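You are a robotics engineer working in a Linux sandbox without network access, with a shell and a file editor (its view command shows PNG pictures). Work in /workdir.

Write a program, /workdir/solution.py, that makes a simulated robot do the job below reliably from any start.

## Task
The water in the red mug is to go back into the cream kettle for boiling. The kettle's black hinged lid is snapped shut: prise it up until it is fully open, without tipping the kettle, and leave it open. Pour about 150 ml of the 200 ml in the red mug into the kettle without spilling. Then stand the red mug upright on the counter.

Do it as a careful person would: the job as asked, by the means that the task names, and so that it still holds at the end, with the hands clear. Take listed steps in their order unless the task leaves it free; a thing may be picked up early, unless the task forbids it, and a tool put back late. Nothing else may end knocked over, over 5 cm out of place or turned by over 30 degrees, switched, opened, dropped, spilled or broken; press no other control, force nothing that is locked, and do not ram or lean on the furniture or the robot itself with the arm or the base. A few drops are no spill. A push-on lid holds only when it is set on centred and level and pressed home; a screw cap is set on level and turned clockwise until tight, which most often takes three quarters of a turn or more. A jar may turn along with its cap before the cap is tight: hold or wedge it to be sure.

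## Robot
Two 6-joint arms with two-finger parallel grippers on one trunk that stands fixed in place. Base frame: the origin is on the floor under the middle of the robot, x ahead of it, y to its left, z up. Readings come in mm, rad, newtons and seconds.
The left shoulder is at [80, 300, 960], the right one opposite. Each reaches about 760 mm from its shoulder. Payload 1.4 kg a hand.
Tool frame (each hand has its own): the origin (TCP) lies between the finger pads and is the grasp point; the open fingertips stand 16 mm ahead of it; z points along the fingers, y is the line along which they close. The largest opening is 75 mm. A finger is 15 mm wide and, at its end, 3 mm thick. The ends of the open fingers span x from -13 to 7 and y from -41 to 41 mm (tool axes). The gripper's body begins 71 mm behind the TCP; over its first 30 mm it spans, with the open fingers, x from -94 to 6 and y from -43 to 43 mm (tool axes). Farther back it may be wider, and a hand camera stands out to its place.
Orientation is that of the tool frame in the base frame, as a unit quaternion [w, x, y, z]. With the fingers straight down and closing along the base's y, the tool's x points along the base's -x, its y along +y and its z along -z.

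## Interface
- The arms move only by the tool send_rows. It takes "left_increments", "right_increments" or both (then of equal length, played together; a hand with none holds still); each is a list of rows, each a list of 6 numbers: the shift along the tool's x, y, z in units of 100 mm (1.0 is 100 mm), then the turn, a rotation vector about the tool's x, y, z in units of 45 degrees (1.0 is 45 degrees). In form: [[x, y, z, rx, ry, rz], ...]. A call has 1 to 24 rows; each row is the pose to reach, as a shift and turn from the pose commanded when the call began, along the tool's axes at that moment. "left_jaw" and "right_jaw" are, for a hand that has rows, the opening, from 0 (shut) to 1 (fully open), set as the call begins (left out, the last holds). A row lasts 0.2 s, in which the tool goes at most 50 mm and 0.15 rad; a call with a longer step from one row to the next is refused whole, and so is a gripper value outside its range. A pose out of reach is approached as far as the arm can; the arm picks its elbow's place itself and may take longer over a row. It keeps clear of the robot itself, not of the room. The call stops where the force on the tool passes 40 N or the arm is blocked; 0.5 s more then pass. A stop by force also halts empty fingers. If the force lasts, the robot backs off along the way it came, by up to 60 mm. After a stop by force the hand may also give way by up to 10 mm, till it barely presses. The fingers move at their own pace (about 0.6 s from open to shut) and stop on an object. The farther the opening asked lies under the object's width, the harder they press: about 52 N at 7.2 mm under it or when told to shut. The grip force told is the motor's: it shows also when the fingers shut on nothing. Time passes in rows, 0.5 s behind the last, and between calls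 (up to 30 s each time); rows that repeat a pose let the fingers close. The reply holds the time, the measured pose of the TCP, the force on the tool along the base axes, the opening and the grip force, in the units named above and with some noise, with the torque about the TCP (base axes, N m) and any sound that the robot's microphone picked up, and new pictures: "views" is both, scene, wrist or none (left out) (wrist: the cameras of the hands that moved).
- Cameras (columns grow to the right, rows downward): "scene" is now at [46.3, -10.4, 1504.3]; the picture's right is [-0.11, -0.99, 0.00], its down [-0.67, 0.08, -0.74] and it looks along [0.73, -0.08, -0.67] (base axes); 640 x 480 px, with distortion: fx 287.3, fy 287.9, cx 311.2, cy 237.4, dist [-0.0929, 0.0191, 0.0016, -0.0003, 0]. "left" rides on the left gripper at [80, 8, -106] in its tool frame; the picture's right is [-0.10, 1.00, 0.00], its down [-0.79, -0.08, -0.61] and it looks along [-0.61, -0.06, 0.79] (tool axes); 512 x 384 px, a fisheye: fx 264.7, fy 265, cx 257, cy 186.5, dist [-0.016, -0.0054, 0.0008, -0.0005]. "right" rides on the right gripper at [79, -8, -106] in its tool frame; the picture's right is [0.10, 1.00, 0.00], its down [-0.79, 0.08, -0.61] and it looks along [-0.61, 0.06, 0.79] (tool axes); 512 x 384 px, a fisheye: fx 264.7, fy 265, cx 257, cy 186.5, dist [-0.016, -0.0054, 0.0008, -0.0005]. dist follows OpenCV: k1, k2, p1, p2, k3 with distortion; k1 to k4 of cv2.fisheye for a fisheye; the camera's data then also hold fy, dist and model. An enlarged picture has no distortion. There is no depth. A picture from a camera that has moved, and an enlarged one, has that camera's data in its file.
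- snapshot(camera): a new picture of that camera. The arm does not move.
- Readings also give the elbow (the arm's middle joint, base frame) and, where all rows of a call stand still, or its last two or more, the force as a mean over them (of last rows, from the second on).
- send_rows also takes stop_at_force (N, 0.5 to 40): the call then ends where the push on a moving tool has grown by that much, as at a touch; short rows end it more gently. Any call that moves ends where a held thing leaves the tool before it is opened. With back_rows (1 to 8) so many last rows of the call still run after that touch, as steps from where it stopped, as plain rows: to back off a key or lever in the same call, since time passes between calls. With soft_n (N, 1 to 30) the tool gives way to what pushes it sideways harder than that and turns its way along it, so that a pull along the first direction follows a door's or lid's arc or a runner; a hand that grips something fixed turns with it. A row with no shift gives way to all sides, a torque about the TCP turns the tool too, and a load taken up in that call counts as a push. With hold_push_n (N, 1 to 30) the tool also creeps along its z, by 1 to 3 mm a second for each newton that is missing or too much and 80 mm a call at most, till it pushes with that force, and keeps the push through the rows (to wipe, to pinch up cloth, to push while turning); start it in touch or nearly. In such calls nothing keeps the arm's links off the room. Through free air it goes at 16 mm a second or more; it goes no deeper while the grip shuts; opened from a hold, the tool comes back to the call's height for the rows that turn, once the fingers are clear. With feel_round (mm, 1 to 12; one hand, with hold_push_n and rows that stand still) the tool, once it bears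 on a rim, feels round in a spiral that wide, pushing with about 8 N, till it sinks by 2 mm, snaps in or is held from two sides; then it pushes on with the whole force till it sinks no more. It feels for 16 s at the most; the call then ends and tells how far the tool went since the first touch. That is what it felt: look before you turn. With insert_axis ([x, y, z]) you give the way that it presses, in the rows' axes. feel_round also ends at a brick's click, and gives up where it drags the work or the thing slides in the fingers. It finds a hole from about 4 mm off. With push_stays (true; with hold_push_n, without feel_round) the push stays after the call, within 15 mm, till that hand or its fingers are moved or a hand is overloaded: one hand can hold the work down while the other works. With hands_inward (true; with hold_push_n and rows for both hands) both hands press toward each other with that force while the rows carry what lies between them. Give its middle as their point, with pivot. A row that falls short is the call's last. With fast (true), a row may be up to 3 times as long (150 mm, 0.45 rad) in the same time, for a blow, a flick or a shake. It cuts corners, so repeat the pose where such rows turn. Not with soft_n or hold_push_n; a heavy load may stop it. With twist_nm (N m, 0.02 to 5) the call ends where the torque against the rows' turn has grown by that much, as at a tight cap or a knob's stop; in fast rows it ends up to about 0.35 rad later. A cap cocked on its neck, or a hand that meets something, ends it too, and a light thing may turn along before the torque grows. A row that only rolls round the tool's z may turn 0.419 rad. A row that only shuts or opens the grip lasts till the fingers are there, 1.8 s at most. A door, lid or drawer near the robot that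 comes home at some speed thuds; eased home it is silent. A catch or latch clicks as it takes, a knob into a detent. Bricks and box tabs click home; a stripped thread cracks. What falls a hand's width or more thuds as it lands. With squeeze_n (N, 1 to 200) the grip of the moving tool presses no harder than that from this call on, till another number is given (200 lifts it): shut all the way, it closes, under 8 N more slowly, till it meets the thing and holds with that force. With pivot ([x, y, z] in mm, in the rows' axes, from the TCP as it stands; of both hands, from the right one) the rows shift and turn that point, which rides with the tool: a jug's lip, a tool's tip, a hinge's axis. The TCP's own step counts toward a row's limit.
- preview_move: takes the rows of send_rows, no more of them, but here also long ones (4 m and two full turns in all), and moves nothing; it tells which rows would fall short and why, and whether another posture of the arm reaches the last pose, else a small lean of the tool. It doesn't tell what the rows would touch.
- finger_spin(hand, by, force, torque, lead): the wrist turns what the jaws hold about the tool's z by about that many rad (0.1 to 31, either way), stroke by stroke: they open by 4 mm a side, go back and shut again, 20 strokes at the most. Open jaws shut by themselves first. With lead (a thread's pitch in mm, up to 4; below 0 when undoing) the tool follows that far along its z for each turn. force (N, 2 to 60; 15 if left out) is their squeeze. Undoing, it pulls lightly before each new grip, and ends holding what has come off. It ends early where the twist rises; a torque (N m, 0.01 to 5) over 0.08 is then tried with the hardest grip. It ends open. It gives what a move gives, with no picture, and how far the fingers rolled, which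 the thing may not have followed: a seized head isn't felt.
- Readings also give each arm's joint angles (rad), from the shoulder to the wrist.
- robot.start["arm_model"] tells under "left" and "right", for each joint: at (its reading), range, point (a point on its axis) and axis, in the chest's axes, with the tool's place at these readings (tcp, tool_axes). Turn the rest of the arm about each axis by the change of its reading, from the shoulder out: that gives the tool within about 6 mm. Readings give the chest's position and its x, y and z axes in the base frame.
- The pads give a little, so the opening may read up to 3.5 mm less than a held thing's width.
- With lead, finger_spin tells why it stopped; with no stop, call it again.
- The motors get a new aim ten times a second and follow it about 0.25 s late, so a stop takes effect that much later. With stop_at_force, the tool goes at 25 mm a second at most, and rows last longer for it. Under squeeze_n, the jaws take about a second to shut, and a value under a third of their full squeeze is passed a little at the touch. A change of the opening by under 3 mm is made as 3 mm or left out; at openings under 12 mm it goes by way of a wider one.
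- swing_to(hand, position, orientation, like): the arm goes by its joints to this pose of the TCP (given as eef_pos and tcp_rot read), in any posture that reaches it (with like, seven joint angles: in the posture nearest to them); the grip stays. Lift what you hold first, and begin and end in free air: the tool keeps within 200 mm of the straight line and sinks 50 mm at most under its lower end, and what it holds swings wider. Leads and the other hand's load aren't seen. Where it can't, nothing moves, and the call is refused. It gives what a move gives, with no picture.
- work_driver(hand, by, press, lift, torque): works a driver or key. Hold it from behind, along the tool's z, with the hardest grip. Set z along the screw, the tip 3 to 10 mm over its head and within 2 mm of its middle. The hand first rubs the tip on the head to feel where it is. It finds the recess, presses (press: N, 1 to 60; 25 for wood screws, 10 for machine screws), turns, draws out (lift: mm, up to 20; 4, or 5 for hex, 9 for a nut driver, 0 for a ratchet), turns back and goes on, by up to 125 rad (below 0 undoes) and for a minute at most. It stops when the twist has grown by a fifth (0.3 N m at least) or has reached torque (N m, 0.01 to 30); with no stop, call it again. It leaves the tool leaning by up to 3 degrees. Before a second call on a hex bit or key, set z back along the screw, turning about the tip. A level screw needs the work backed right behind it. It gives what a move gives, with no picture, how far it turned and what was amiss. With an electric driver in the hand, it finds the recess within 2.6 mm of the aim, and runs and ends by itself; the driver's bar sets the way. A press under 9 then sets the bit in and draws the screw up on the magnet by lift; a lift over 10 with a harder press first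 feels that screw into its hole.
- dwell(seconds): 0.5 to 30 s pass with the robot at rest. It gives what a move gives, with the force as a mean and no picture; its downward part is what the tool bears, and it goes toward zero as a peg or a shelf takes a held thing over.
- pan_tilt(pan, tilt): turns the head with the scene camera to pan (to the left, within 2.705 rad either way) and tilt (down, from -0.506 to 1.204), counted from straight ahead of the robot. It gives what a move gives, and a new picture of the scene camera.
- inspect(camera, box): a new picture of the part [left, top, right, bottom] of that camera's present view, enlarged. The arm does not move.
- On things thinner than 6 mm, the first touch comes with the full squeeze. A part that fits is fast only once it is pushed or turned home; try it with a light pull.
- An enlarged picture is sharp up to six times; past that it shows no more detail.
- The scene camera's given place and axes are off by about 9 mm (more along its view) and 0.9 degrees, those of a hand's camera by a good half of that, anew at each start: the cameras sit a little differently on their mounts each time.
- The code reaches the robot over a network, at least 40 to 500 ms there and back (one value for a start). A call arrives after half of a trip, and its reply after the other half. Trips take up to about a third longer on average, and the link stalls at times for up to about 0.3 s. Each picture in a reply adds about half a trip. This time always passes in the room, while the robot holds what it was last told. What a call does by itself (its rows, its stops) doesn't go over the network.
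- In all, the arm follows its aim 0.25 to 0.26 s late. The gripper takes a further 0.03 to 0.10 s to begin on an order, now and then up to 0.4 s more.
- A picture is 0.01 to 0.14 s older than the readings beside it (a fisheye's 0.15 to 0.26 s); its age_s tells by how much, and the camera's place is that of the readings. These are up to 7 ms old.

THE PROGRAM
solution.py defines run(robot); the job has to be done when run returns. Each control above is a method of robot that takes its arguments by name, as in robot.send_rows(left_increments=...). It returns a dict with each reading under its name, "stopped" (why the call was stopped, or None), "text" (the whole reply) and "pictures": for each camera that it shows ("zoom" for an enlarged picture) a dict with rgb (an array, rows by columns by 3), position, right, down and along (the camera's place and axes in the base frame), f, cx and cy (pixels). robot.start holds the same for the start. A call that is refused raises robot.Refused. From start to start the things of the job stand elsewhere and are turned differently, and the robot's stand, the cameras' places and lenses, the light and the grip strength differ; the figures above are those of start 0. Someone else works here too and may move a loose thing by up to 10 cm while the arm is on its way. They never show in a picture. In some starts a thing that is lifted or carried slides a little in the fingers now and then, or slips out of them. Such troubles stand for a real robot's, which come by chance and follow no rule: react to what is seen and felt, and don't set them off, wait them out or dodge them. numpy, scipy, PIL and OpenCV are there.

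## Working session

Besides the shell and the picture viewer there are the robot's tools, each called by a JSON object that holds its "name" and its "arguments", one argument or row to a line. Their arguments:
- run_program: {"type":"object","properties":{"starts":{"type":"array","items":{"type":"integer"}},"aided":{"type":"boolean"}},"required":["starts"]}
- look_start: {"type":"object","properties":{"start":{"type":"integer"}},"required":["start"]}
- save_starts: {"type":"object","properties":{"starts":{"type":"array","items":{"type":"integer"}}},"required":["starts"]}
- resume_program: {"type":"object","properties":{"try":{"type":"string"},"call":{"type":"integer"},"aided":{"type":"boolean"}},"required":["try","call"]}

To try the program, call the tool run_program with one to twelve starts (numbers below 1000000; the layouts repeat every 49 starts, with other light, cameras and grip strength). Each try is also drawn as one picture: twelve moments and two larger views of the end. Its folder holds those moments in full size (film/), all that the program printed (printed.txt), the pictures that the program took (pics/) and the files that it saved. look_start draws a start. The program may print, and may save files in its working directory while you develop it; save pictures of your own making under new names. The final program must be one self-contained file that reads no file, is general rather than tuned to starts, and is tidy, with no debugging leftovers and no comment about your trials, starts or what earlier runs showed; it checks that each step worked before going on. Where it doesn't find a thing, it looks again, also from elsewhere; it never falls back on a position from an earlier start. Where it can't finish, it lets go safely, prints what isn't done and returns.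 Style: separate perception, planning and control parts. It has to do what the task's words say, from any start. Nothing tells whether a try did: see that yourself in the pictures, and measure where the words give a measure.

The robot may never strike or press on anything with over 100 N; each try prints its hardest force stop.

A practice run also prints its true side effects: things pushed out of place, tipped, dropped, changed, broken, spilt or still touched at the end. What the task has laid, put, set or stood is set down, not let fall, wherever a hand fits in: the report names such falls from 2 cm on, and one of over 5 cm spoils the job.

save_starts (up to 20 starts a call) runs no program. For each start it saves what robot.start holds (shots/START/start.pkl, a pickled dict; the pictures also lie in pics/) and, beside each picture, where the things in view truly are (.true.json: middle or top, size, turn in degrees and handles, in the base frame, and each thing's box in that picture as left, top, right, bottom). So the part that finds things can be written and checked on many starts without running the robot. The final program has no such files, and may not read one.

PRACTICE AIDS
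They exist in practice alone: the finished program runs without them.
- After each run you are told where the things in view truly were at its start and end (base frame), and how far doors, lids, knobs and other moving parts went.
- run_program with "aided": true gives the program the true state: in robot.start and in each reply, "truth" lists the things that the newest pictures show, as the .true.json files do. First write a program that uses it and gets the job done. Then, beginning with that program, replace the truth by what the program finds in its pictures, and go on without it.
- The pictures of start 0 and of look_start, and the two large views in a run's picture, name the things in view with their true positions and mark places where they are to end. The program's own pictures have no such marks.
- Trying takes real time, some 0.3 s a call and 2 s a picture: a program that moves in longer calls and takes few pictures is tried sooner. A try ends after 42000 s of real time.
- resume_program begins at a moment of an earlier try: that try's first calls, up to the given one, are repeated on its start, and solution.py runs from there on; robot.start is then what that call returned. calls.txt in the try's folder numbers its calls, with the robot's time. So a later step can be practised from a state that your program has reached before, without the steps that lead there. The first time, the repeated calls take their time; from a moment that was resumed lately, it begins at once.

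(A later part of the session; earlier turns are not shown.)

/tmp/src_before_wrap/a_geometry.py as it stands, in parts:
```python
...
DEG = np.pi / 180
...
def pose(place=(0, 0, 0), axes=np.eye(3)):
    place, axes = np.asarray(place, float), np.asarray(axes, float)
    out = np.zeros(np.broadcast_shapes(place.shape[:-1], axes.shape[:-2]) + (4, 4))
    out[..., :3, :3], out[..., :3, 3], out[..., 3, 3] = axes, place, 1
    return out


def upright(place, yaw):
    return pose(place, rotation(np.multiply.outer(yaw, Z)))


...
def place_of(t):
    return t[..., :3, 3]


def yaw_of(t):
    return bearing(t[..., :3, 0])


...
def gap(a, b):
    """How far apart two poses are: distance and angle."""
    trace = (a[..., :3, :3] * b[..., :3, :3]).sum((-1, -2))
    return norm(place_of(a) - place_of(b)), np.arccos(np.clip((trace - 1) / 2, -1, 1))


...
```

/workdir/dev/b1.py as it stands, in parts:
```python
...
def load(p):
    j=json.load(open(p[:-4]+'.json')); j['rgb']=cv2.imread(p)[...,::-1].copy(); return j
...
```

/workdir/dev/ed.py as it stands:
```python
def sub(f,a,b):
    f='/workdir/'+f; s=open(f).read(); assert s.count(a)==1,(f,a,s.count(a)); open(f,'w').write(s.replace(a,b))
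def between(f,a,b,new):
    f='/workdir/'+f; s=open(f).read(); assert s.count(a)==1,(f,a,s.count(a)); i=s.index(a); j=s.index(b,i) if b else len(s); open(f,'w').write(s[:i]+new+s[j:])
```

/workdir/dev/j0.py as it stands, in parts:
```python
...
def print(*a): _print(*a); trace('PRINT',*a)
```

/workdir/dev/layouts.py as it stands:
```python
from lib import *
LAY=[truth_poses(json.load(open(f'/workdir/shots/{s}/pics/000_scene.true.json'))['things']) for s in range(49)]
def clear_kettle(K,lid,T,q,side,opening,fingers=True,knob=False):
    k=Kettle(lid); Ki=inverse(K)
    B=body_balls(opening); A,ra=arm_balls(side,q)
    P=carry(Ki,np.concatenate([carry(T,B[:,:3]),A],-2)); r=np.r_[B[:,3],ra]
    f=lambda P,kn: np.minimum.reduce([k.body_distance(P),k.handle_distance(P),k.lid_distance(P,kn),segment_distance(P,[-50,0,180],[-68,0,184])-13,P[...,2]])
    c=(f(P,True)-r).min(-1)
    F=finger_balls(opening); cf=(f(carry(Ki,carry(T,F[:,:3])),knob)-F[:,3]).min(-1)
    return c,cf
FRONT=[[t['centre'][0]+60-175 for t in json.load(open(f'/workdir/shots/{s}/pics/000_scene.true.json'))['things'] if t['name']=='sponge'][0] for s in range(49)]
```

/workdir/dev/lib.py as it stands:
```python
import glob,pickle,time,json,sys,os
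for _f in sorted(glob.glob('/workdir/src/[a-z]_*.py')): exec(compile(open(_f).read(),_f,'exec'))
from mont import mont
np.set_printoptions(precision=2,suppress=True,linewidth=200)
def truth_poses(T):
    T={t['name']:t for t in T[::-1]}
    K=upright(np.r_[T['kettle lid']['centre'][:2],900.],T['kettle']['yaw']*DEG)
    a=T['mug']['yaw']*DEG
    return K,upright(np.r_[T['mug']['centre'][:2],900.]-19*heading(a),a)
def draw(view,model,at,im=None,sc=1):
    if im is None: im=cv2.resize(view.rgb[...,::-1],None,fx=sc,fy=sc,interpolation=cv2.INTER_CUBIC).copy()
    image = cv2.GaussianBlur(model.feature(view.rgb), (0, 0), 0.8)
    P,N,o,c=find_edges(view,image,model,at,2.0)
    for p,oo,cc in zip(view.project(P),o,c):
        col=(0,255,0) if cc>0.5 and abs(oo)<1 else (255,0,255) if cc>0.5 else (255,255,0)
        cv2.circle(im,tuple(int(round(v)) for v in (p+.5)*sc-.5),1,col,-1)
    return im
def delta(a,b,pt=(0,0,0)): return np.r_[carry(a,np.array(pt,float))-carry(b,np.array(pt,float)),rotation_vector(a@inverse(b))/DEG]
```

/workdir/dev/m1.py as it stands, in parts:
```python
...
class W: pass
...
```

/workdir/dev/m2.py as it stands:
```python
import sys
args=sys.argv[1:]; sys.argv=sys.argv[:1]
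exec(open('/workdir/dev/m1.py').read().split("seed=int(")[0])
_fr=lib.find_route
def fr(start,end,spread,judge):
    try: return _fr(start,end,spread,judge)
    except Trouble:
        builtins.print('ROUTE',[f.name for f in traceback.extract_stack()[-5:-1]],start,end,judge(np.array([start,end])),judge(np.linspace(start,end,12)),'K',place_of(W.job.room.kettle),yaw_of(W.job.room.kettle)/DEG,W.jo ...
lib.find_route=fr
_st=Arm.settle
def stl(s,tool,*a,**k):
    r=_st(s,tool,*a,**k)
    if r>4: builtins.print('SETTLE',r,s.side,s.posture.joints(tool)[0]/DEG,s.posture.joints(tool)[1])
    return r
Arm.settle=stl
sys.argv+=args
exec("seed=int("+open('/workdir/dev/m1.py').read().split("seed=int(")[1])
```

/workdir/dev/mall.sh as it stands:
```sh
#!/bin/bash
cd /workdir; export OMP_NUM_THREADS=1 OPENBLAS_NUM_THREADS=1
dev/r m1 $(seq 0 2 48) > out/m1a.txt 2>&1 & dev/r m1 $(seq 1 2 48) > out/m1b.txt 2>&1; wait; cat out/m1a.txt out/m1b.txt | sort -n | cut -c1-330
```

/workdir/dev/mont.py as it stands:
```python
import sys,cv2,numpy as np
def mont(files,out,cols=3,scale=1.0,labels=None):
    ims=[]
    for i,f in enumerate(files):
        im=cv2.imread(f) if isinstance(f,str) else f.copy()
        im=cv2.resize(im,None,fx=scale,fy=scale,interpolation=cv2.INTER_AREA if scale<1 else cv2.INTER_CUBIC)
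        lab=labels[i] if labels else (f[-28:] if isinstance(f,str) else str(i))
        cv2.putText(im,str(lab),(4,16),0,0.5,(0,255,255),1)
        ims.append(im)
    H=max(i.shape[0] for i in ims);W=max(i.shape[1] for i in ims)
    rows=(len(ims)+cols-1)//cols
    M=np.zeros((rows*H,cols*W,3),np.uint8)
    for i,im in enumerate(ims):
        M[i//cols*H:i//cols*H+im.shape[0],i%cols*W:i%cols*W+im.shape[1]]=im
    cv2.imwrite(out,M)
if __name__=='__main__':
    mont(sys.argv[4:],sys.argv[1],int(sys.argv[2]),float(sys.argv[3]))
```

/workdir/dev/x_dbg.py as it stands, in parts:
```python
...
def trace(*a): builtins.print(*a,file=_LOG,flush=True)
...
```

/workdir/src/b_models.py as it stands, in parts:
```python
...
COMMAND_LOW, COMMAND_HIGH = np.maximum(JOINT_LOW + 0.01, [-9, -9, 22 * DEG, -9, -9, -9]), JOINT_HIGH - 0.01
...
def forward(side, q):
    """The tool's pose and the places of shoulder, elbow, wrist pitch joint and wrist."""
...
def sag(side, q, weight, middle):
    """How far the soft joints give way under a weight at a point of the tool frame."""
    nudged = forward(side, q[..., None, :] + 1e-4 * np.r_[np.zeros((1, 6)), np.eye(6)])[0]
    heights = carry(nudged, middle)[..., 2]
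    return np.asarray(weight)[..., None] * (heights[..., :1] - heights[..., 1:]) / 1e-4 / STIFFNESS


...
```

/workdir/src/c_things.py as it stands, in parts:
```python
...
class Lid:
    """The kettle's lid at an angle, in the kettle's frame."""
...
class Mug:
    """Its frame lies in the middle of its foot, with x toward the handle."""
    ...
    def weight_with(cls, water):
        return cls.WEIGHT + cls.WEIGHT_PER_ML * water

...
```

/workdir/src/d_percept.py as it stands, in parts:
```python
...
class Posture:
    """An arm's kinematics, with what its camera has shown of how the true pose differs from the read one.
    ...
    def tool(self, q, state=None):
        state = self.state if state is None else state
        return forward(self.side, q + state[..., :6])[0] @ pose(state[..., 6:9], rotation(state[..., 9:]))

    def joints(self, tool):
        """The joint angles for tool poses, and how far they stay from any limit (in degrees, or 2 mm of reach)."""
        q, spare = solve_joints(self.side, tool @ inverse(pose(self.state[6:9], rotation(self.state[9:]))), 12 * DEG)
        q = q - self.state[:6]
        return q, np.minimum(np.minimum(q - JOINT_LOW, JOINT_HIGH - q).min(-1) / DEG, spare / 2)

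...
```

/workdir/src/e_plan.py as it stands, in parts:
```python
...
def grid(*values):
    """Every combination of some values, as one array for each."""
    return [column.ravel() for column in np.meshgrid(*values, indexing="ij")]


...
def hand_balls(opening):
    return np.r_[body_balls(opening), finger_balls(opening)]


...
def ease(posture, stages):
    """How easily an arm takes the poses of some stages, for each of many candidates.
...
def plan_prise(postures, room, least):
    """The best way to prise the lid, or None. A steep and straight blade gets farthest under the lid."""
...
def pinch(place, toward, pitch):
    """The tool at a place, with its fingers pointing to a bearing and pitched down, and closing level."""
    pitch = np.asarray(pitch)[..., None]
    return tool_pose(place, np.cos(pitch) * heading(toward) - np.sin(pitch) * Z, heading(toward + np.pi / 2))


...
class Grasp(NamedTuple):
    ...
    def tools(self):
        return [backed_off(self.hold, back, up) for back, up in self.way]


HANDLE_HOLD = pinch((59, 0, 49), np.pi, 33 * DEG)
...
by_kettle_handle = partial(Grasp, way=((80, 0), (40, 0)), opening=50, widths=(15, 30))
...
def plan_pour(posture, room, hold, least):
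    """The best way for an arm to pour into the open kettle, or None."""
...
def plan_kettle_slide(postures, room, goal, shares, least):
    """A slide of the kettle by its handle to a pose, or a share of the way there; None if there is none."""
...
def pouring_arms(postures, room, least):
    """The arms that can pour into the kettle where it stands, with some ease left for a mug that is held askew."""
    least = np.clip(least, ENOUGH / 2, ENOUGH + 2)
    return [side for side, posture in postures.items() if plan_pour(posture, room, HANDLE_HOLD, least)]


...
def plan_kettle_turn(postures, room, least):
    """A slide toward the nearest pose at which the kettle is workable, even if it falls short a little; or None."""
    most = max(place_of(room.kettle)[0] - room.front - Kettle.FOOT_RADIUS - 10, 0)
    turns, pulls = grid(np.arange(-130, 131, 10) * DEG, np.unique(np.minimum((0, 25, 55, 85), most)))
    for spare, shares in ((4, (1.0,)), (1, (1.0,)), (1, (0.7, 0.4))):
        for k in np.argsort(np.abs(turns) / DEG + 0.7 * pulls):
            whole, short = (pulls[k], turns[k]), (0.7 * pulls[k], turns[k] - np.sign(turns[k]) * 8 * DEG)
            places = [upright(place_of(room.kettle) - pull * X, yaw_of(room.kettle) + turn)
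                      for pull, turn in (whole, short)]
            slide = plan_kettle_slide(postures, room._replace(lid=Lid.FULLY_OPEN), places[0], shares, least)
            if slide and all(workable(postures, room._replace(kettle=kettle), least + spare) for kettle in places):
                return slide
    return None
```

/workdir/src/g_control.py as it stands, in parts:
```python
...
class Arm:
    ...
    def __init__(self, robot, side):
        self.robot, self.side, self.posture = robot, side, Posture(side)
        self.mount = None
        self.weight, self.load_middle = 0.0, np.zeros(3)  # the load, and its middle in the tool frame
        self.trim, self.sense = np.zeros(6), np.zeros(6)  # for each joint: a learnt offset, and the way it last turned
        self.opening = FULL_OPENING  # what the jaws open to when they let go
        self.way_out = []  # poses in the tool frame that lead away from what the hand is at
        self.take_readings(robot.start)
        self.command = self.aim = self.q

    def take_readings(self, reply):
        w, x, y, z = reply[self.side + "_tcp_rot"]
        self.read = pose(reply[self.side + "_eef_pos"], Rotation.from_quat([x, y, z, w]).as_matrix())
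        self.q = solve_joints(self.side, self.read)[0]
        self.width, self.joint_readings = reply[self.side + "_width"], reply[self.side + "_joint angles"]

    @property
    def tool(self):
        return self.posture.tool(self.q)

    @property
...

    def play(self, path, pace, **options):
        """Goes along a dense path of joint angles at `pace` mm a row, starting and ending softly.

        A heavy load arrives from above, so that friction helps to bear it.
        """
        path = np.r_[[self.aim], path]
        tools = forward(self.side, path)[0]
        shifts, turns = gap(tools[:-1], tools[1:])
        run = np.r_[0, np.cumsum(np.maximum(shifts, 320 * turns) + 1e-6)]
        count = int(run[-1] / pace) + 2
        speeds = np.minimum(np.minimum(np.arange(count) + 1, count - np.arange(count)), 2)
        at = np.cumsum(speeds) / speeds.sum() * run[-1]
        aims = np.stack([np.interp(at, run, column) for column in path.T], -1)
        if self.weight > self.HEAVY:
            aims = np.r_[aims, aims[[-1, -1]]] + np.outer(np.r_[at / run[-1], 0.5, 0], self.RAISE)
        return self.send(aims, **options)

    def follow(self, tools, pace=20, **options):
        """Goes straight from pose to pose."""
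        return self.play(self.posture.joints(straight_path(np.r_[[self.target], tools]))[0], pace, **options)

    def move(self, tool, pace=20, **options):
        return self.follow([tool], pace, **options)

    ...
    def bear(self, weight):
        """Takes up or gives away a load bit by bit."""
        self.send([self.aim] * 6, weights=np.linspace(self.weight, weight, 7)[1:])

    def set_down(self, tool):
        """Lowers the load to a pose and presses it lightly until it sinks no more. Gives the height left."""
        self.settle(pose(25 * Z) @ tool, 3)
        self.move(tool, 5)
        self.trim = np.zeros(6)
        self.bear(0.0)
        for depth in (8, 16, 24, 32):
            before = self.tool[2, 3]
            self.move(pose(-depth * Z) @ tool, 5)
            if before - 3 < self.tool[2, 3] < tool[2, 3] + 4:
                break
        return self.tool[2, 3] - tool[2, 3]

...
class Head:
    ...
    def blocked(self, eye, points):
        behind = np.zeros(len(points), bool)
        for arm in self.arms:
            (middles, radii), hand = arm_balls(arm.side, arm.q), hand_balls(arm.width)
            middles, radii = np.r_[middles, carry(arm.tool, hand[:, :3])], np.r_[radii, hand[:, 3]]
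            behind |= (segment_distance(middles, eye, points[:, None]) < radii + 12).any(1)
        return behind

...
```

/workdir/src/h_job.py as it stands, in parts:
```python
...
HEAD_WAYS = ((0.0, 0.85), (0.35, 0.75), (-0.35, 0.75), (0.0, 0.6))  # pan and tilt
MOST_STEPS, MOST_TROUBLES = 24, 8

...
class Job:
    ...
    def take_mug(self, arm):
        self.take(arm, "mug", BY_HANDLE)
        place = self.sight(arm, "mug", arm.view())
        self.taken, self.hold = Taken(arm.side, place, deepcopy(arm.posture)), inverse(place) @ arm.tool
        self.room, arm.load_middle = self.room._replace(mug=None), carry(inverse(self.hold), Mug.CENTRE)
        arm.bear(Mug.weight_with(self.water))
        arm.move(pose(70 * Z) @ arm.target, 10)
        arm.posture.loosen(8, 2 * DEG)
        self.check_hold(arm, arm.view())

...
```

```bash
cd /workdir; sed -n '100,140p' runs/048_start202/trace.txt | cut -c1-200
```

```text
   look Mug 0.95 span 12 off [ 3.1 -2.1  0.5  0.1 -0.9 -0.2]
   TEXT 338.4 ['stopped in row 6 (left hand): the arm was blocked; the commanded pose is now the measured one']
339s #182 ! pour_mug Trouble('the left arm was stopped: stopped in row 6 (left hand): the arm was blocked; the commanded pose is now the measured one')  K[501. 205.] y-88.0 t0 lid 82.0 M[511.0, -144.0
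PRINT Trouble: the left arm was stopped: stopped in row 6 (left hand): the arm was blocked; the commanded pose is now the measured one.
   standing Kettle 0.0 0.16 -30
   standing Kettle 1.4 0.14 -45
   standing Kettle 0.0 0.66 55
   standing Kettle 1.4 0.6 55
340s #185 > stand_mug
   held 0.88
   hold [ 3.9 -0.9  1.3  0.3 -2.2  0.5] w 12.2 tilt 2.0 lag [ 2.3 -2.  -0.1 -0.3 -0.6  0.1] true 0
354s #187 > set_down
365s #193 < set_down -1.5 [ 1.1 -2.7 -1.5 -0.9 -0.4 -0. ]  K[501. 205.] y-88.0 t0 lid 82.0 M[512.0, -145.0, 948.0] y157.0 t1
365s #193 < stand_mug   K[501. 205.] y-88.0 t0 lid 82.0 M[512.0, -145.0, 948.0] y157.0 t1
376s #197 > survey
   standing Kettle 0.0 0.77 92
   standing Kettle 1.4 0.66 81
   standing Mug 0 0.85 73
377s #200 < survey K[515. 203.] -87 lid 82 M[ 544. -157.] 157 water 199  K[501. 205.] y-88.0 t0 lid 82.0 M[512.0, -145.0, 947.0] y157.0 t0
377s #200 > pour_mug
377s #200 > take mug
391s #202 > sees_moved
391s #203 < sees_moved False  K[501. 205.] y-88.0 t0 lid 82.0 M[512.0, -145.0, 947.0] y157.0 t0
   look Mug 0.96 span 50 off [ 4.7 -4.4 -2.2  1.8  3.9 -0. ]
   look Mug 0.85 span 16 off [-5.2  4.3 -4.4 -0.7 -0.8  0.1]
   look Mug 0.91 span 12 off [-3.3 -0.1  3.1 -0.3 -0.7  0.2]
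   look Mug 0.9 span 12 off [-3.2  3.4 -1.5 -0.6 -0.8  0.2]
   look Mug 0.9 span 12 off [-2.8  0.5  2.3 -0.6 -0.9 -0.2]
417s #223 < take left width 12.5  K[501. 205.] y-88.0 t0 lid 82.0 M[514.0, -146.0, 948.0] y156.0 t1
   look Mug 0.95 span 12 off [ 3.9 -1.5 -0.3  0.1 -0.8  0. ]
   TEXT 424.5 ['stopped in row 2 (left hand): the arm was blocked; the commanded pose is now the measured one']
425s #228 ! pour_mug Trouble('the left arm was stopped: stopped in row 2 (left hand): the arm was blocked; the commanded pose is now the measured one')  K[501. 205.] y-88.0 t0 lid 82.0 M[500.0, -133.0
PRINT Trouble: the left arm was stopped: stopped in row 2 (left hand): the arm was blocked; the commanded pose is now the measured one.
   standing Kettle 0.0 0.68 49
   standing Kettle 1.4 0.6 50
426s #230 > stand_mug
   held 0.88
   hold [ 3.6 -0.7  1.6  0.5 -1.6  0.1] w 12.5 tilt 1.4 lag [ 0.3  0.5  1.7 -0.4 -0.4  0.2] true 1
435s #232 > set_down
443s #236 < set_down -0.9 [ 0.5 -1.7 -0.9 -1.  -0.2 -0. ]  K[501. 205.] y-88.0 t0 lid 82.0 M[514.0, -147.0, 948.0] y156.0 t1
443s #236 < stand_mug   K[501. 205.] y-88.0 t0 lid 82.0 M[514.0, -147.0, 948.0] y156.0 t1
```

```bash
cd /workdir; cat > dev/b7.py <<'EOF'
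from lib import *
import re
def info(s):
    c,m=forward(s['side'],s['cmd'])[0],forward(s['side'],s['q'])[0]
    p=Posture(s['side']); t=p.tool(s['q'],s['state']) if len(s['state'])==12 else m
    return dict(read=gap(c,m),true=gap(c,t),F=np.array(s['F']),M=np.array(s['M']),dq=(s['cmd']-s['q'])/DEG,off=delta(t,m))
def show(n,s):
    i=info(s); print(n,s['call'],'read %.0f %.1f true %.0f %.1f'%(i['read'][0],i['read'][1]/DEG,i['true'][0],i['true'][1]/DEG),'F',i['F'].round(),'off',i['off'].round(),'dq',i['dq'].round(1))
rows=[]
for r in sorted(glob.glob('/workdir/runs/0[1-9]*_start*')):
    n=os.path.basename(r)
    if n[:3]<'025' or not os.path.exists(r+'/log.pkl'): continue
    try: S=pickle.load(open(r+'/log.pkl','rb'))['sent']
    except Exception as e: continue
    S=[s for s in S if s['load'][0]>4 and 'state' in s]
    if not S: continue
    T=open(r+'/trace.txt').read()
    bl=[float(x) for x in re.findall(r"TEXT ([\d.]+) \['stopped in row \d+ \(\w+ hand\): the arm was blocked",T)]
    for b in bl:
        prev=[s for s in S if s['clock']<b]
        if prev: show('BLOCK after '+n,prev[-1])
    if not bl: rows.append((max(S,key=lambda s:info(s)['true'][0]),n))
rows.sort(key=lambda x:-info(x[0])['true'][0])
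for s,n in rows[:12]: show(n,s)
EOF
dev/r b7 | cut -c1-200
```

```text
BLOCK after 025_start47 90 read 54 10.2 true 77 16.6 F [ -6.   5. -13.] off [-11.   6. -21.   7.  -0.  -6.] dq [-0.1 -1.  -2.6 -6.4  0.6 -0.8]
BLOCK after 048_start202 138 read 48 8.6 true 72 11.9 F [-2.  2. -5.] off [ 21.  12. -23.   2.   3.   2.] dq [-0.  -1.3 -1.9 -5.3  1.1 -0.1]
BLOCK after 048_start202 147 read 42 7.7 true 66 11.0 F [ 3. -5. -1.] off [ 21.  12. -23.   2.   3.   2.] dq [ 0.1 -1.3 -1.4 -4.9  1.4  0.1]
BLOCK after 048_start202 226 read 48 8.4 true 74 11.4 F [-0.  0. -4.] off [ 23.  10. -24.   1.   3.   2.] dq [ 0.1 -1.9 -1.6 -4.8  1.2 -0. ]
039_start114 84 read 56 9.9 true 84 14.9 F [10.  4.  1.] off [-36. -22. -11.  -0.   4.  -5.] dq [-0.2 -2.  -2.2 -5.6 -0.1  0. ]
039_start116 101 read 57 10.2 true 83 9.4 F [-7.  7. -6.] off [-27.  19.  -9.   1.  -2.  -2.] dq [-0.  -1.7 -1.6 -6.9 -0.1  0.2]
045_start131 100 read 56 10.4 true 82 13.0 F [-3.  4. -5.] off [ 14.  29. -16.   1.   2.   3.] dq [-0.1 -1.4 -2.  -7.  -1.2 -0.1]
045_start144 84 read 54 9.7 true 76 16.2 F [-2. -1. -5.] off [-25.  -3. -15.  -3.   6.  -3.] dq [-0.1 -2.2 -1.4 -6.  -1.4  0.1]
036_start109 99 read 45 9.0 true 73 13.3 F [ 1. -1. -2.] off [  1.  -5. -28.   6.   0.  -0.] dq [ 0.3 -0.8 -1.7 -6.5 -0.6 -0.1]
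045_start142 140 read 40 8.0 true 72 8.3 F [-0. -1. -3.] off [-26.   5. -23.   2.  -3.  -3.] dq [ 0.1 -0.8 -2.  -5.3 -0.1 -0.3]
045_start133 115 read 57 10.0 true 72 11.5 F [ 2. -2. -4.] off [ -6.  10. -10.   2.  -0.   2.] dq [-0.1 -1.6 -1.8 -6.6 -0.5  0. ]
034_start49 145 read 50 9.2 true 71 7.4 F [ 4. -2. -2.] off [ 4. 31. -5. -3. -1.  1.] dq [-0.3 -1.5 -1.8 -5.7 -1.7  0.1]
039_start124 79 read 41 8.1 true 71 11.6 F [-2.  3. -5.] off [  6.  33. -17.   4.   1.  -1.] dq [ 0.1 -1.  -1.8 -5.2  2.2  0.3]
036_start113 191 read 41 8.2 true 66 10.3 F [-6. -5. -9.] off [ -5.  -4. -25.  -2.   1.  -0.] dq [-0.3 -1.5 -1.6 -4.9  2.6  0.2]
043_start115 54 read 51 9.3 true 65 7.9 F [-2.  3. -5.] off [-21.   3.  -4.  -0.  -2.  -1.] dq [ 0.1 -1.5 -1.6 -6.2  1.2  0.2]
045_start146 117 read 56 9.6 true 65 10.1 F [-2.  1. -6.] off [ 11.  -7. -10.  -1.   1.   1.] dq [-0.2 -2.1 -1.8 -5.6  1.3 -0.1]
```

```bash
cd /workdir/dev; cat > /tmp/e4.py <<'EOF'
from ed import *
between('src/g_control.py','''        self.trim, self.sense = np.zeros(6), np.zeros(6)
        self.command = self.aim = self.q
        command = np.clip''','''    def play(self, path''','''        self.trim, self.sense = np.zeros(6), np.zeros(6)
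        for _ in range(3):
            self.command = self.aim = self.q
            lead = -sag(self.side, self.q, self.weight, self.load_middle)
            command = np.clip(self.q + lead, COMMAND_LOW, COMMAND_HIGH)
            tool = forward(self.side, command)[0]
            x, y, z, w = Rotation.from_matrix(tool[:3, :3]).as_quat().tolist()
            with suppress(self.robot.Refused):
                reply = self.robot.swing_to(hand=self.side, position=place_of(tool).tolist(),
                                            orientation=[w, x, y, z], like=list(self.joint_readings))
                self.take_readings(reply)
                if not reply["stopped"]:
                    self.command = command
                    return

''')
sub('src/g_control.py','''    def set_down(self, tool):
''','''    def lift(self, weight, height):
        """Takes up a load and raises it. The arm rests only where it lags little, lest it count as blocked."""
        self.bear(0.75 * weight)
        self.weight = weight
        self.follow([pose(up * Z) @ self.target for up in (height + 15, height)], 10)

    def set_down(self, tool):
''')
sub('src/h_job.py','''        arm.bear(Mug.weight_with(self.water))
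        arm.move(pose(70 * Z) @ arm.target, 10)
''','''        arm.lift(Mug.weight_with(self.water), 65)
''')
sub('src/h_job.py','MOST_STEPS, MOST_TROUBLES = 24, 8','MOST_STEPS, MOST_TROUBLES = 26, 10')
EOF
PYTHONPATH=. python3 /tmp/e4.py; cd ..; awk 'length>120 {print FILENAME":"FNR": "length}' src/[a-h]_*.py; SEED=8 timeout 560 dev/mall.sh > out/mall8.txt 2>&1; grep -c " ok " out/mall8.txt; grep -v " ok " out/mall8.txt | head -5; dev/mk.sh j0.py,j1.py
```

```text
48
19 GIVE UP too many tries Trouble: what comes next is out of the arms' reach. Trouble: what comes next is out of the arms' reach. Trouble: what comes next is out of the arms' reach. Trouble: what comes next is out of the arms' reach. Trouble: what comes next is out of the arms' reach. Trouble: what comes next is out of the arms'
built
```

{"name": "run_program", "arguments": {
  "starts": [202],
  "aided": true
}}

```text
start 202: the program ran to its end; ended at 246 s after 126 calls; force stops 0; side effects: none; picture: runs/049_start202/film.png
truly, at the start (base frame, mm): kettle lid middle [498.0, 212.0, 1099.0], turned to -0.0 degrees (shut 0.0, open 82.0); mug middle [507.0, -141.0, 947.0], turned -66.0 degrees; kettle middle [499.0, 184.0, 998.0], turned -87.0 degrees; tea counter top [560.0, 50.0, 900.0], turned -90.0 degrees; kettle switch middle [404.0, 154.0, 922.0], turned to -0.0 degrees (shut 0.0, open 14.0); sponge middle [500.0, 580.0, 916.0]; mug middle [687.0, -220.0, 947.0], turned 38.0 degrees; parts carton middle [548.0, -294.0, 533.0], turned -93.0 degrees; left tea cupboard door middle [395.0, 445.0, 477.0], turned to 0.0 degrees (shut 0.0, open 100.0); mug middle [687.0, 100.0, 947.0], turned 136.0 degrees
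truly, at the end (base frame, mm): kettle lid middle [503.0, 153.0, 1156.0], turned to 81.9 degrees (shut 0.0, open 82.0); mug middle [514.0, -137.0, 947.0], turned -179.0 degrees; kettle middle [502.0, 175.0, 998.0], turned -88.0 degrees; tea counter top [560.0, 50.0, 900.0], turned -90.0 degrees; sponge middle [500.0, 580.0, 916.0]; kettle switch middle [406.0, 148.0, 922.0], turned to 0.0 degrees (shut 0.0, open 14.0)
truly, parts that move: kettle lid turns from 0 (shut) to 82 (open) degrees: -0 at the start, -0 to 81.9 on the way, 81.9 at the end; kettle switch turns from 0 (shut) to 14 (open) degrees: -0 at the start, -0 to -0 on the way, 0 at the end; left tea cupboard door turns from 0 (shut) to 100 (open) degrees: 0 at the start, 0 to 0 on the way, 0 at the end
Done: the lid is open, the mug stands, and 153 ml were poured, going by the level in the mug.
```

```bash
cd /workdir; dev/r b6 runs/049_start202 0 400 | cut -c1-120 | awk '$4>44'; cat dev/m1.py | cut -c1-260
```

```text
# kinematic mock of the whole job
from layouts import *
import traceback
rng=np.random.default_rng(0)
class W: pass
class Mock:
    class Refused(Exception): pass
    def __init__(s,start):
        st=pickle.load(open(f'shots/{start}/start.pkl','rb')); s.T={}; s.w={h:75. for h in SIDE}; s.clock=0; s.n=0; s.wet=0
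        for h in SIDE:
            w,x,y,z=st[h+'_tcp_rot']; s.T[h]=pose(st[h+'_eef_pos'],Rotation.from_quat([x,y,z,w]).as_matrix())
        s.start=s.reply()
    def reply(s):
        r=dict(stopped=None)
        for h in SIDE:
            x,y,z,w=Rotation.from_matrix(s.T[h][:3,:3]).as_quat(); r.update({h+'_eef_pos':place_of(s.T[h]),h+'_tcp_rot':[w,x,y,z],h+'_width':s.w[h],h+'_joint angles':[0]*7})
        return r
    def send_rows(s,**k):
        for h in SIDE:
            if h+'_increments' in k:
                rows=np.array(k[h+'_increments']); assert len(rows)<=24; s.clock+=0.2*len(rows)+0.7; s.n+=1
                if W.job.taken: s.wet+=0.2*len(rows)+0.7
                P=pose(rows[:,:3]*100,rotation(rows[:,3:]*45*DEG)); a,b=gap(np.r_[[np.eye(4)],P[:-1]],P); assert a.max()<=50 and b.max()<=0.15
                s.T[h]=s.T[h]@P[-1]
                if h+'_jaw' in k: s.w[h]=k[h+'_jaw']*75
        return s.reply()
Arm.lead=lambda s,q,w: 0*q+0*np.reshape(w,(-1,1))
class V:
    def past(s,*a): return s
Arm.view=lambda s: (s.send([s.aim]*2),V())[1]
Arm.sight=lambda s,v,m,e,sp,least=0: e
def grip(s,a,b): s.send([s.aim]*6,(a+b)/2)
Arm.grip=grip
Arm.holding=lambda s,v,h: pose((-2.5,0,2.5))@HANDLE_HOLD@pose(axes=rotation(-W.droop*DEG*Y))
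def set_down(s,tool): s.settle(pose(25*Z)@tool,3); s.move(tool,5); s.bear(0.); s.move(tool,5); return gap(s.tool,tool)[0]
Arm.set_down=set_down
class Wide: eye=np.array([46.,-10,1504])
def turn(s,*a): s.wide=Wide
Head.turn=turn
def noisy(T,k=1): return upright(place_of(T)+k*np.r_[W.bias+rng.normal(size=2)*2,0],yaw_of(T)+k*rng.normal()*1*DEG)
Head.find_kettle=lambda s:(noisy(W.K),W.lid)
Head.find_mug=lambda s:(noisy(W.M),200.)
Head.find_front=lambda s:W.front+W.bias[0]
Head.sees_moved=lambda s,*a:False
Head.read_water=lambda s,m:50.
import lib
lib.lid_rises=lambda *a: True
_slide=Job.slide
def slide(s,name,plan):
    old=getattr(s.room,name); _slide(s,name,plan); goal=plan.goal; k='K' if name=='kettle' else 'M'; T=getattr(W,k)
    got=between(old,goal,rng.uniform(0.88,1.0)); setattr(W,k,upright(place_of(T)+place_of(got)-place_of(old)+np.r_[rng.normal(size=2)*6,0],yaw_of(T)+yaw_of(got)-yaw_of(old))); W.log.append(f'{k}{plan.side[0]}{"h" if plan.grasp is BY_HANDLE else ""}{wrap(yaw_of
Job.slide=slide
_ol=Job.open_lid
def ol(s,p): _ol(s,p); W.lid=Lid.FULLY_OPEN; W.log.append(f'lid{p.side[0]}{p.askew()/DEG:.0f}/{p.steep/DEG:.0f}')
Job.open_lid=ol
_tip=Job.tip
def tip(s,a,p,*x): _tip(s,a,p,*x); W.log.append(f'hang{hanging(a.posture,s.pouring_tools(p,np.array([0,25,38])*DEG),s.hold).max():.0f} tip{a.side[0]}{(np.array(p)/[DEG,DEG,1,1]).round().astype(int)}')
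Job.tip=tip
_sw=Job.gauge_water
def sw(s,a):
    _sw(s,a)
    if not s.gauged: W.log.append('NOSHOW')
Job.gauge_water=sw
_sm=Job.stand_mug
def sm(s):
    old=s.taken.place; _sm(s); new=s.room.mug
    W.M=upright(place_of(W.M)+place_of(new)-place_of(old),yaw_of(W.M)+yaw_of(new)-yaw_of(old)); W.log.append(f'stand{gap(old,new)[0]:.0f}/{gap(old,new)[1]/DEG:.0f}')
Job.stand_mug=sm
import builtins
lib.print=lambda *a: W.log.append(' '.join(map(str,a)))
seed=int(os.environ.get('SEED',0))
for st in map(int,sys.argv[1:]):
    rng=np.random.default_rng(st+100*seed); W.K,W.M=LAY[st]; W.lid=0.; W.front=FRONT[st]; W.log=[]; W.bias=rng.normal(size=2)*11; W.droop=rng.uniform(-2,7); t=time.time(); r=Mock(st); W.job=Job(r)
    for po in W.job.postures.values(): po.state=np.r_[rng.normal(size=6)*1.2*DEG,rng.normal(size=3)*5,np.zeros(3)]
    try: W.job.run(); res='ok'
    except Trouble as e: res=f'GIVE UP {e}'
    except Exception: res=' / '.join(traceback.format_exc().strip().split('\n')[-3:])
    K0=LAY[st][0]
    builtins.print(st,res,' '.join(W.log),f'| K {norm(carry(W.K,28*X)-carry(K0,28*X)):.0f} {gap(W.K,K0)[1]/DEG:.0f} | relx {W.M[0,3]-W.front-175:.0f} | {r.clock:.0f}s wet {r.wet:.0f} n {r.n} cpu {time.time()-t:.0f}',flush=True)
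```

```bash
cd /workdir; sed 's/^for st in map(int,sys.argv\[1:\]):/for st in [19]:/' dev/m1.py > dev/m2.py; cat >> dev/m2.py <<'EOF'
J=W.job; room=J.room; P=J.postures
builtins.print('K',place_of(room.kettle),yaw_of(room.kettle)/DEG,'M',place_of(room.mug),yaw_of(room.mug)/DEG,'front',room.front,room.back,room.lid,'bias',W.bias)
for l in (6,3,1):
    builtins.print(l,'prise',plan_prise(P,room,l),'pour',pouring_arms(P,room,l),'turn',plan_kettle_turn(P,room,l))
aside, pitch = grid(np.arange(-90, 91, 15) * DEG, np.array([15, 30, 45]) * DEG)
g = by_kettle_handle(pinch((124, 0, 120), np.pi + aside, pitch) @ pose(3 * Z))
for side,p in P.items():
    builtins.print(side,'joint margins',np.sort(p.joints(room.kettle@g.hold)[1])[-3:], 'ease',np.sort(ease(p,[(room.kettle@t,room,hand_balls(50),0) for t in (g.tools()[0],g.hold)]))[-3:])
EOF
SEED=8 dev/r m2 | sed 's/\(Trouble: [^.]*\. \)\1*/\1/' | cut -c1-400; grep "^19 " out/mall7.txt
```

```text
19 GIVE UP too many tries Trouble: what comes next is out of the arms' reach. | K 0 0 | relx 33 | 8s wet 0 n 4 cpu 200
K [597.66 148.76 900.  ] 133.95627245404523 M [ 692.68 -198.96  900.  ] -68.47984963793685 front 484.1948974622297 764.4167644968529 0.0 bias [-0.81 -6.91]
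6 prise None pour [] turn None
3 prise None pour [] turn None
1 prise None pour [] turn None
left joint margins [62.64 63.92 64.17] ease [12.11 12.23 13.09]
right joint margins [-5.1   6.63 12.09] ease [-5.1   2.    5.87]
19 ok Kl-63/0 Kl-8/0 lidl-30/55 Mr-40/153 Mr-80/20 Mrh-30/0 hang23 tipl[10 90 10 12] stand12/0 Kl+71/17 | K 14 7 | relx -90 | 329s wet 50 n 156 cpu 18
```

```bash
cd /workdir; sed -i 's/try: W.job.run(); res=.ok./try: W.job.unfold(); W.job.survey(); res="ok"/' dev/m2.py; cat >> dev/m2.py <<'EOF'
for dy in (0,-60,60):
  for pull in (0,25):
    row=[]
    for t in range(-130,131,20):
        K=upright(place_of(room.kettle)-pull*X+dy*Y,yaw_of(room.kettle)+t*DEG); r=room._replace(kettle=K)
        pr=max([l for l in (0,2,6) if plan_prise(P,r,l)],default='-'); po=max([l for l in (0,3,6) if any(plan_pour(p,r,HANDLE_HOLD,l) for p in P.values())],default='-')
        sl='s' if plan_kettle_slide(P,room._replace(lid=Lid.FULLY_OPEN),K,(1.0,),1) else ' '
        row.append(f'{t}:{pr}{po}{sl}')
    builtins.print(dy,pull,' '.join(row))
EOF
SEED=8 dev/r m2 | tail -6 | cut -c1-300
```

```text
0 0 -130:60  -110:60  -90:60s -70:6-s -50:--s -30:--s -10:--s 10:--s 30:--s 50:--s 70:--s 90:--s 110:--  130:6- 
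0 25 -130:60  -110:60  -90:60s -70:60s -50:20s -30:--s -10:--s 10:--s 30:--s 50:--s 70:--s 90:--s 110:-0  130:60 
-60 0 -130:63  -110:63  -90:63s -70:63s -50:60s -30:--s -10:--s 10:--s 30:--s 50:--s 70:--s 90:--  110:--  130:6- 
-60 25 -130:66  -110:66  -90:66s -70:66s -50:66s -30:-6s -10:--s 10:--s 30:--s 50:--s 70:--s 90:--  110:--  130:60 
60 0 -130:60  -110:60  -90:60s -70:60s -50:-0s -30:--s -10:--s 10:--s 30:--s 50:--s 70:--s 90:--s 110:--  130:20 
60 25 -130:63  -110:63  -90:63s -70:60s -50:-0s -30:--s -10:--s 10:--s 30:--s 50:--s 70:--s 90:--s 110:--  130:60 
```

```bash
cd /workdir/dev; cat > /tmp/e5.py <<'EOF'
from ed import *
between('src/e_plan.py','''    turns, pulls = grid(np.arange(-130, 131, 10) * DEG''','''            slide = plan_kettle_slide(postures, room._replace(lid=Lid.FULLY_OPEN), places[0]''','''    inward = np.unique(np.minimum((0, 25, 55, 85), most))
    for aside, spare, shares in (([0], 4, [1.0]), ([0], 1, [1.0]), ([-60, 60], 1, [1.0]), ([0], 1, [0.7, 0.4])):
        turns, pulls, asides = grid(np.arange(-130, 131, 10) * DEG, inward, aside)
        for k in np.argsort(np.abs(turns) / DEG + 0.7 * pulls):
            shift, turn = asides[k] * Y - pulls[k] * X, turns[k]
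            places = [upright(place_of(room.kettle) + share * shift, yaw_of(room.kettle) + turn - np.sign(turn) * short)
                      for share, short in ((1, 0), (0.7, 8 * DEG))]
''')
sub('dev/m1.py','seed=int(','lib.MOST_TROUBLES=3\nseed=int(')
EOF
PYTHONPATH=. python3 /tmp/e5.py; cd ..; awk 'length>120 {print FILENAME":"FNR": "length}' src/[a-h]_*.py; tail -22 src/e_plan.py; for s in 8 9 10 11 12 13 14 15; do SEED=$s dev/mall.sh > out/mall$s.txt 2>&1; echo seed $s $(grep -c " ok " out/mall$s.txt); grep -v " ok " out/mall$s.txt | cut -c1-300; grep " ok .*Trouble" out/mall$s.txt | cut -c1-300; done
```

```text
def workable(postures, room, least):
    """Whether the lid, unless it is open, can be prised and the mug be poured where the kettle stands."""
    opens = room.lid == Lid.FULLY_OPEN or plan_prise(postures, room, least)
    return bool(opens and pouring_arms(postures, room, least))


def plan_kettle_turn(postures, room, least):
    """A slide toward the nearest pose at which the kettle is workable, even if it falls short a little; or None."""
    most = max(place_of(room.kettle)[0] - room.front - Kettle.FOOT_RADIUS - 10, 0)
    inward = np.unique(np.minimum((0, 25, 55, 85), most))
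    for aside, spare, shares in (([0], 4, [1.0]), ([0], 1, [1.0]), ([-60, 60], 1, [1.0]), ([0], 1, [0.7, 0.4])):
        turns, pulls, asides = grid(np.arange(-130, 131, 10) * DEG, inward, aside)
        for k in np.argsort(np.abs(turns) / DEG + 0.7 * pulls):
            shift, turn = asides[k] * Y - pulls[k] * X, turns[k]
            places = [upright(place_of(room.kettle) + share * shift, yaw_of(room.kettle) + turn - np.sign(turn) * short)
                      for share, short in ((1, 0), (0.7, 8 * DEG))]
            slide = plan_kettle_slide(postures, room._replace(lid=Lid.FULLY_OPEN), places[0], shares, least)
            if slide and all(workable(postures, room._replace(kettle=kettle), least + spare) for kettle in places):
                return slide
    return None
seed 8 49
seed 9 49
seed 10 49
Still running in the background as job /tmp/bash_jobs.1000/32058c0ea3c4 (pid 14184).
```

```bash
cd /workdir; cat /tmp/bash_jobs.1000/32058c0ea3c4/stdout | tail -n +23 | cut -c1-300; ls /tmp/bash_jobs.1000/32058c0ea3c4
```

```text
seed 8 49
seed 9 49
seed 10 49
seed 11 49
seed 12 49
seed 13 49
seed 14 49
seed 15 49
pid
rc
stderr
stdout
waiter
```

```bash
cd /workdir; cat src/[a-h]_*.py > solution.py; python3 -m py_compile solution.py && wc -l solution.py; cp solution.py out/final_v2.py; grep -c "truth\|trace(\|pickle" solution.py
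```

```text
1932 solution.py
0
```

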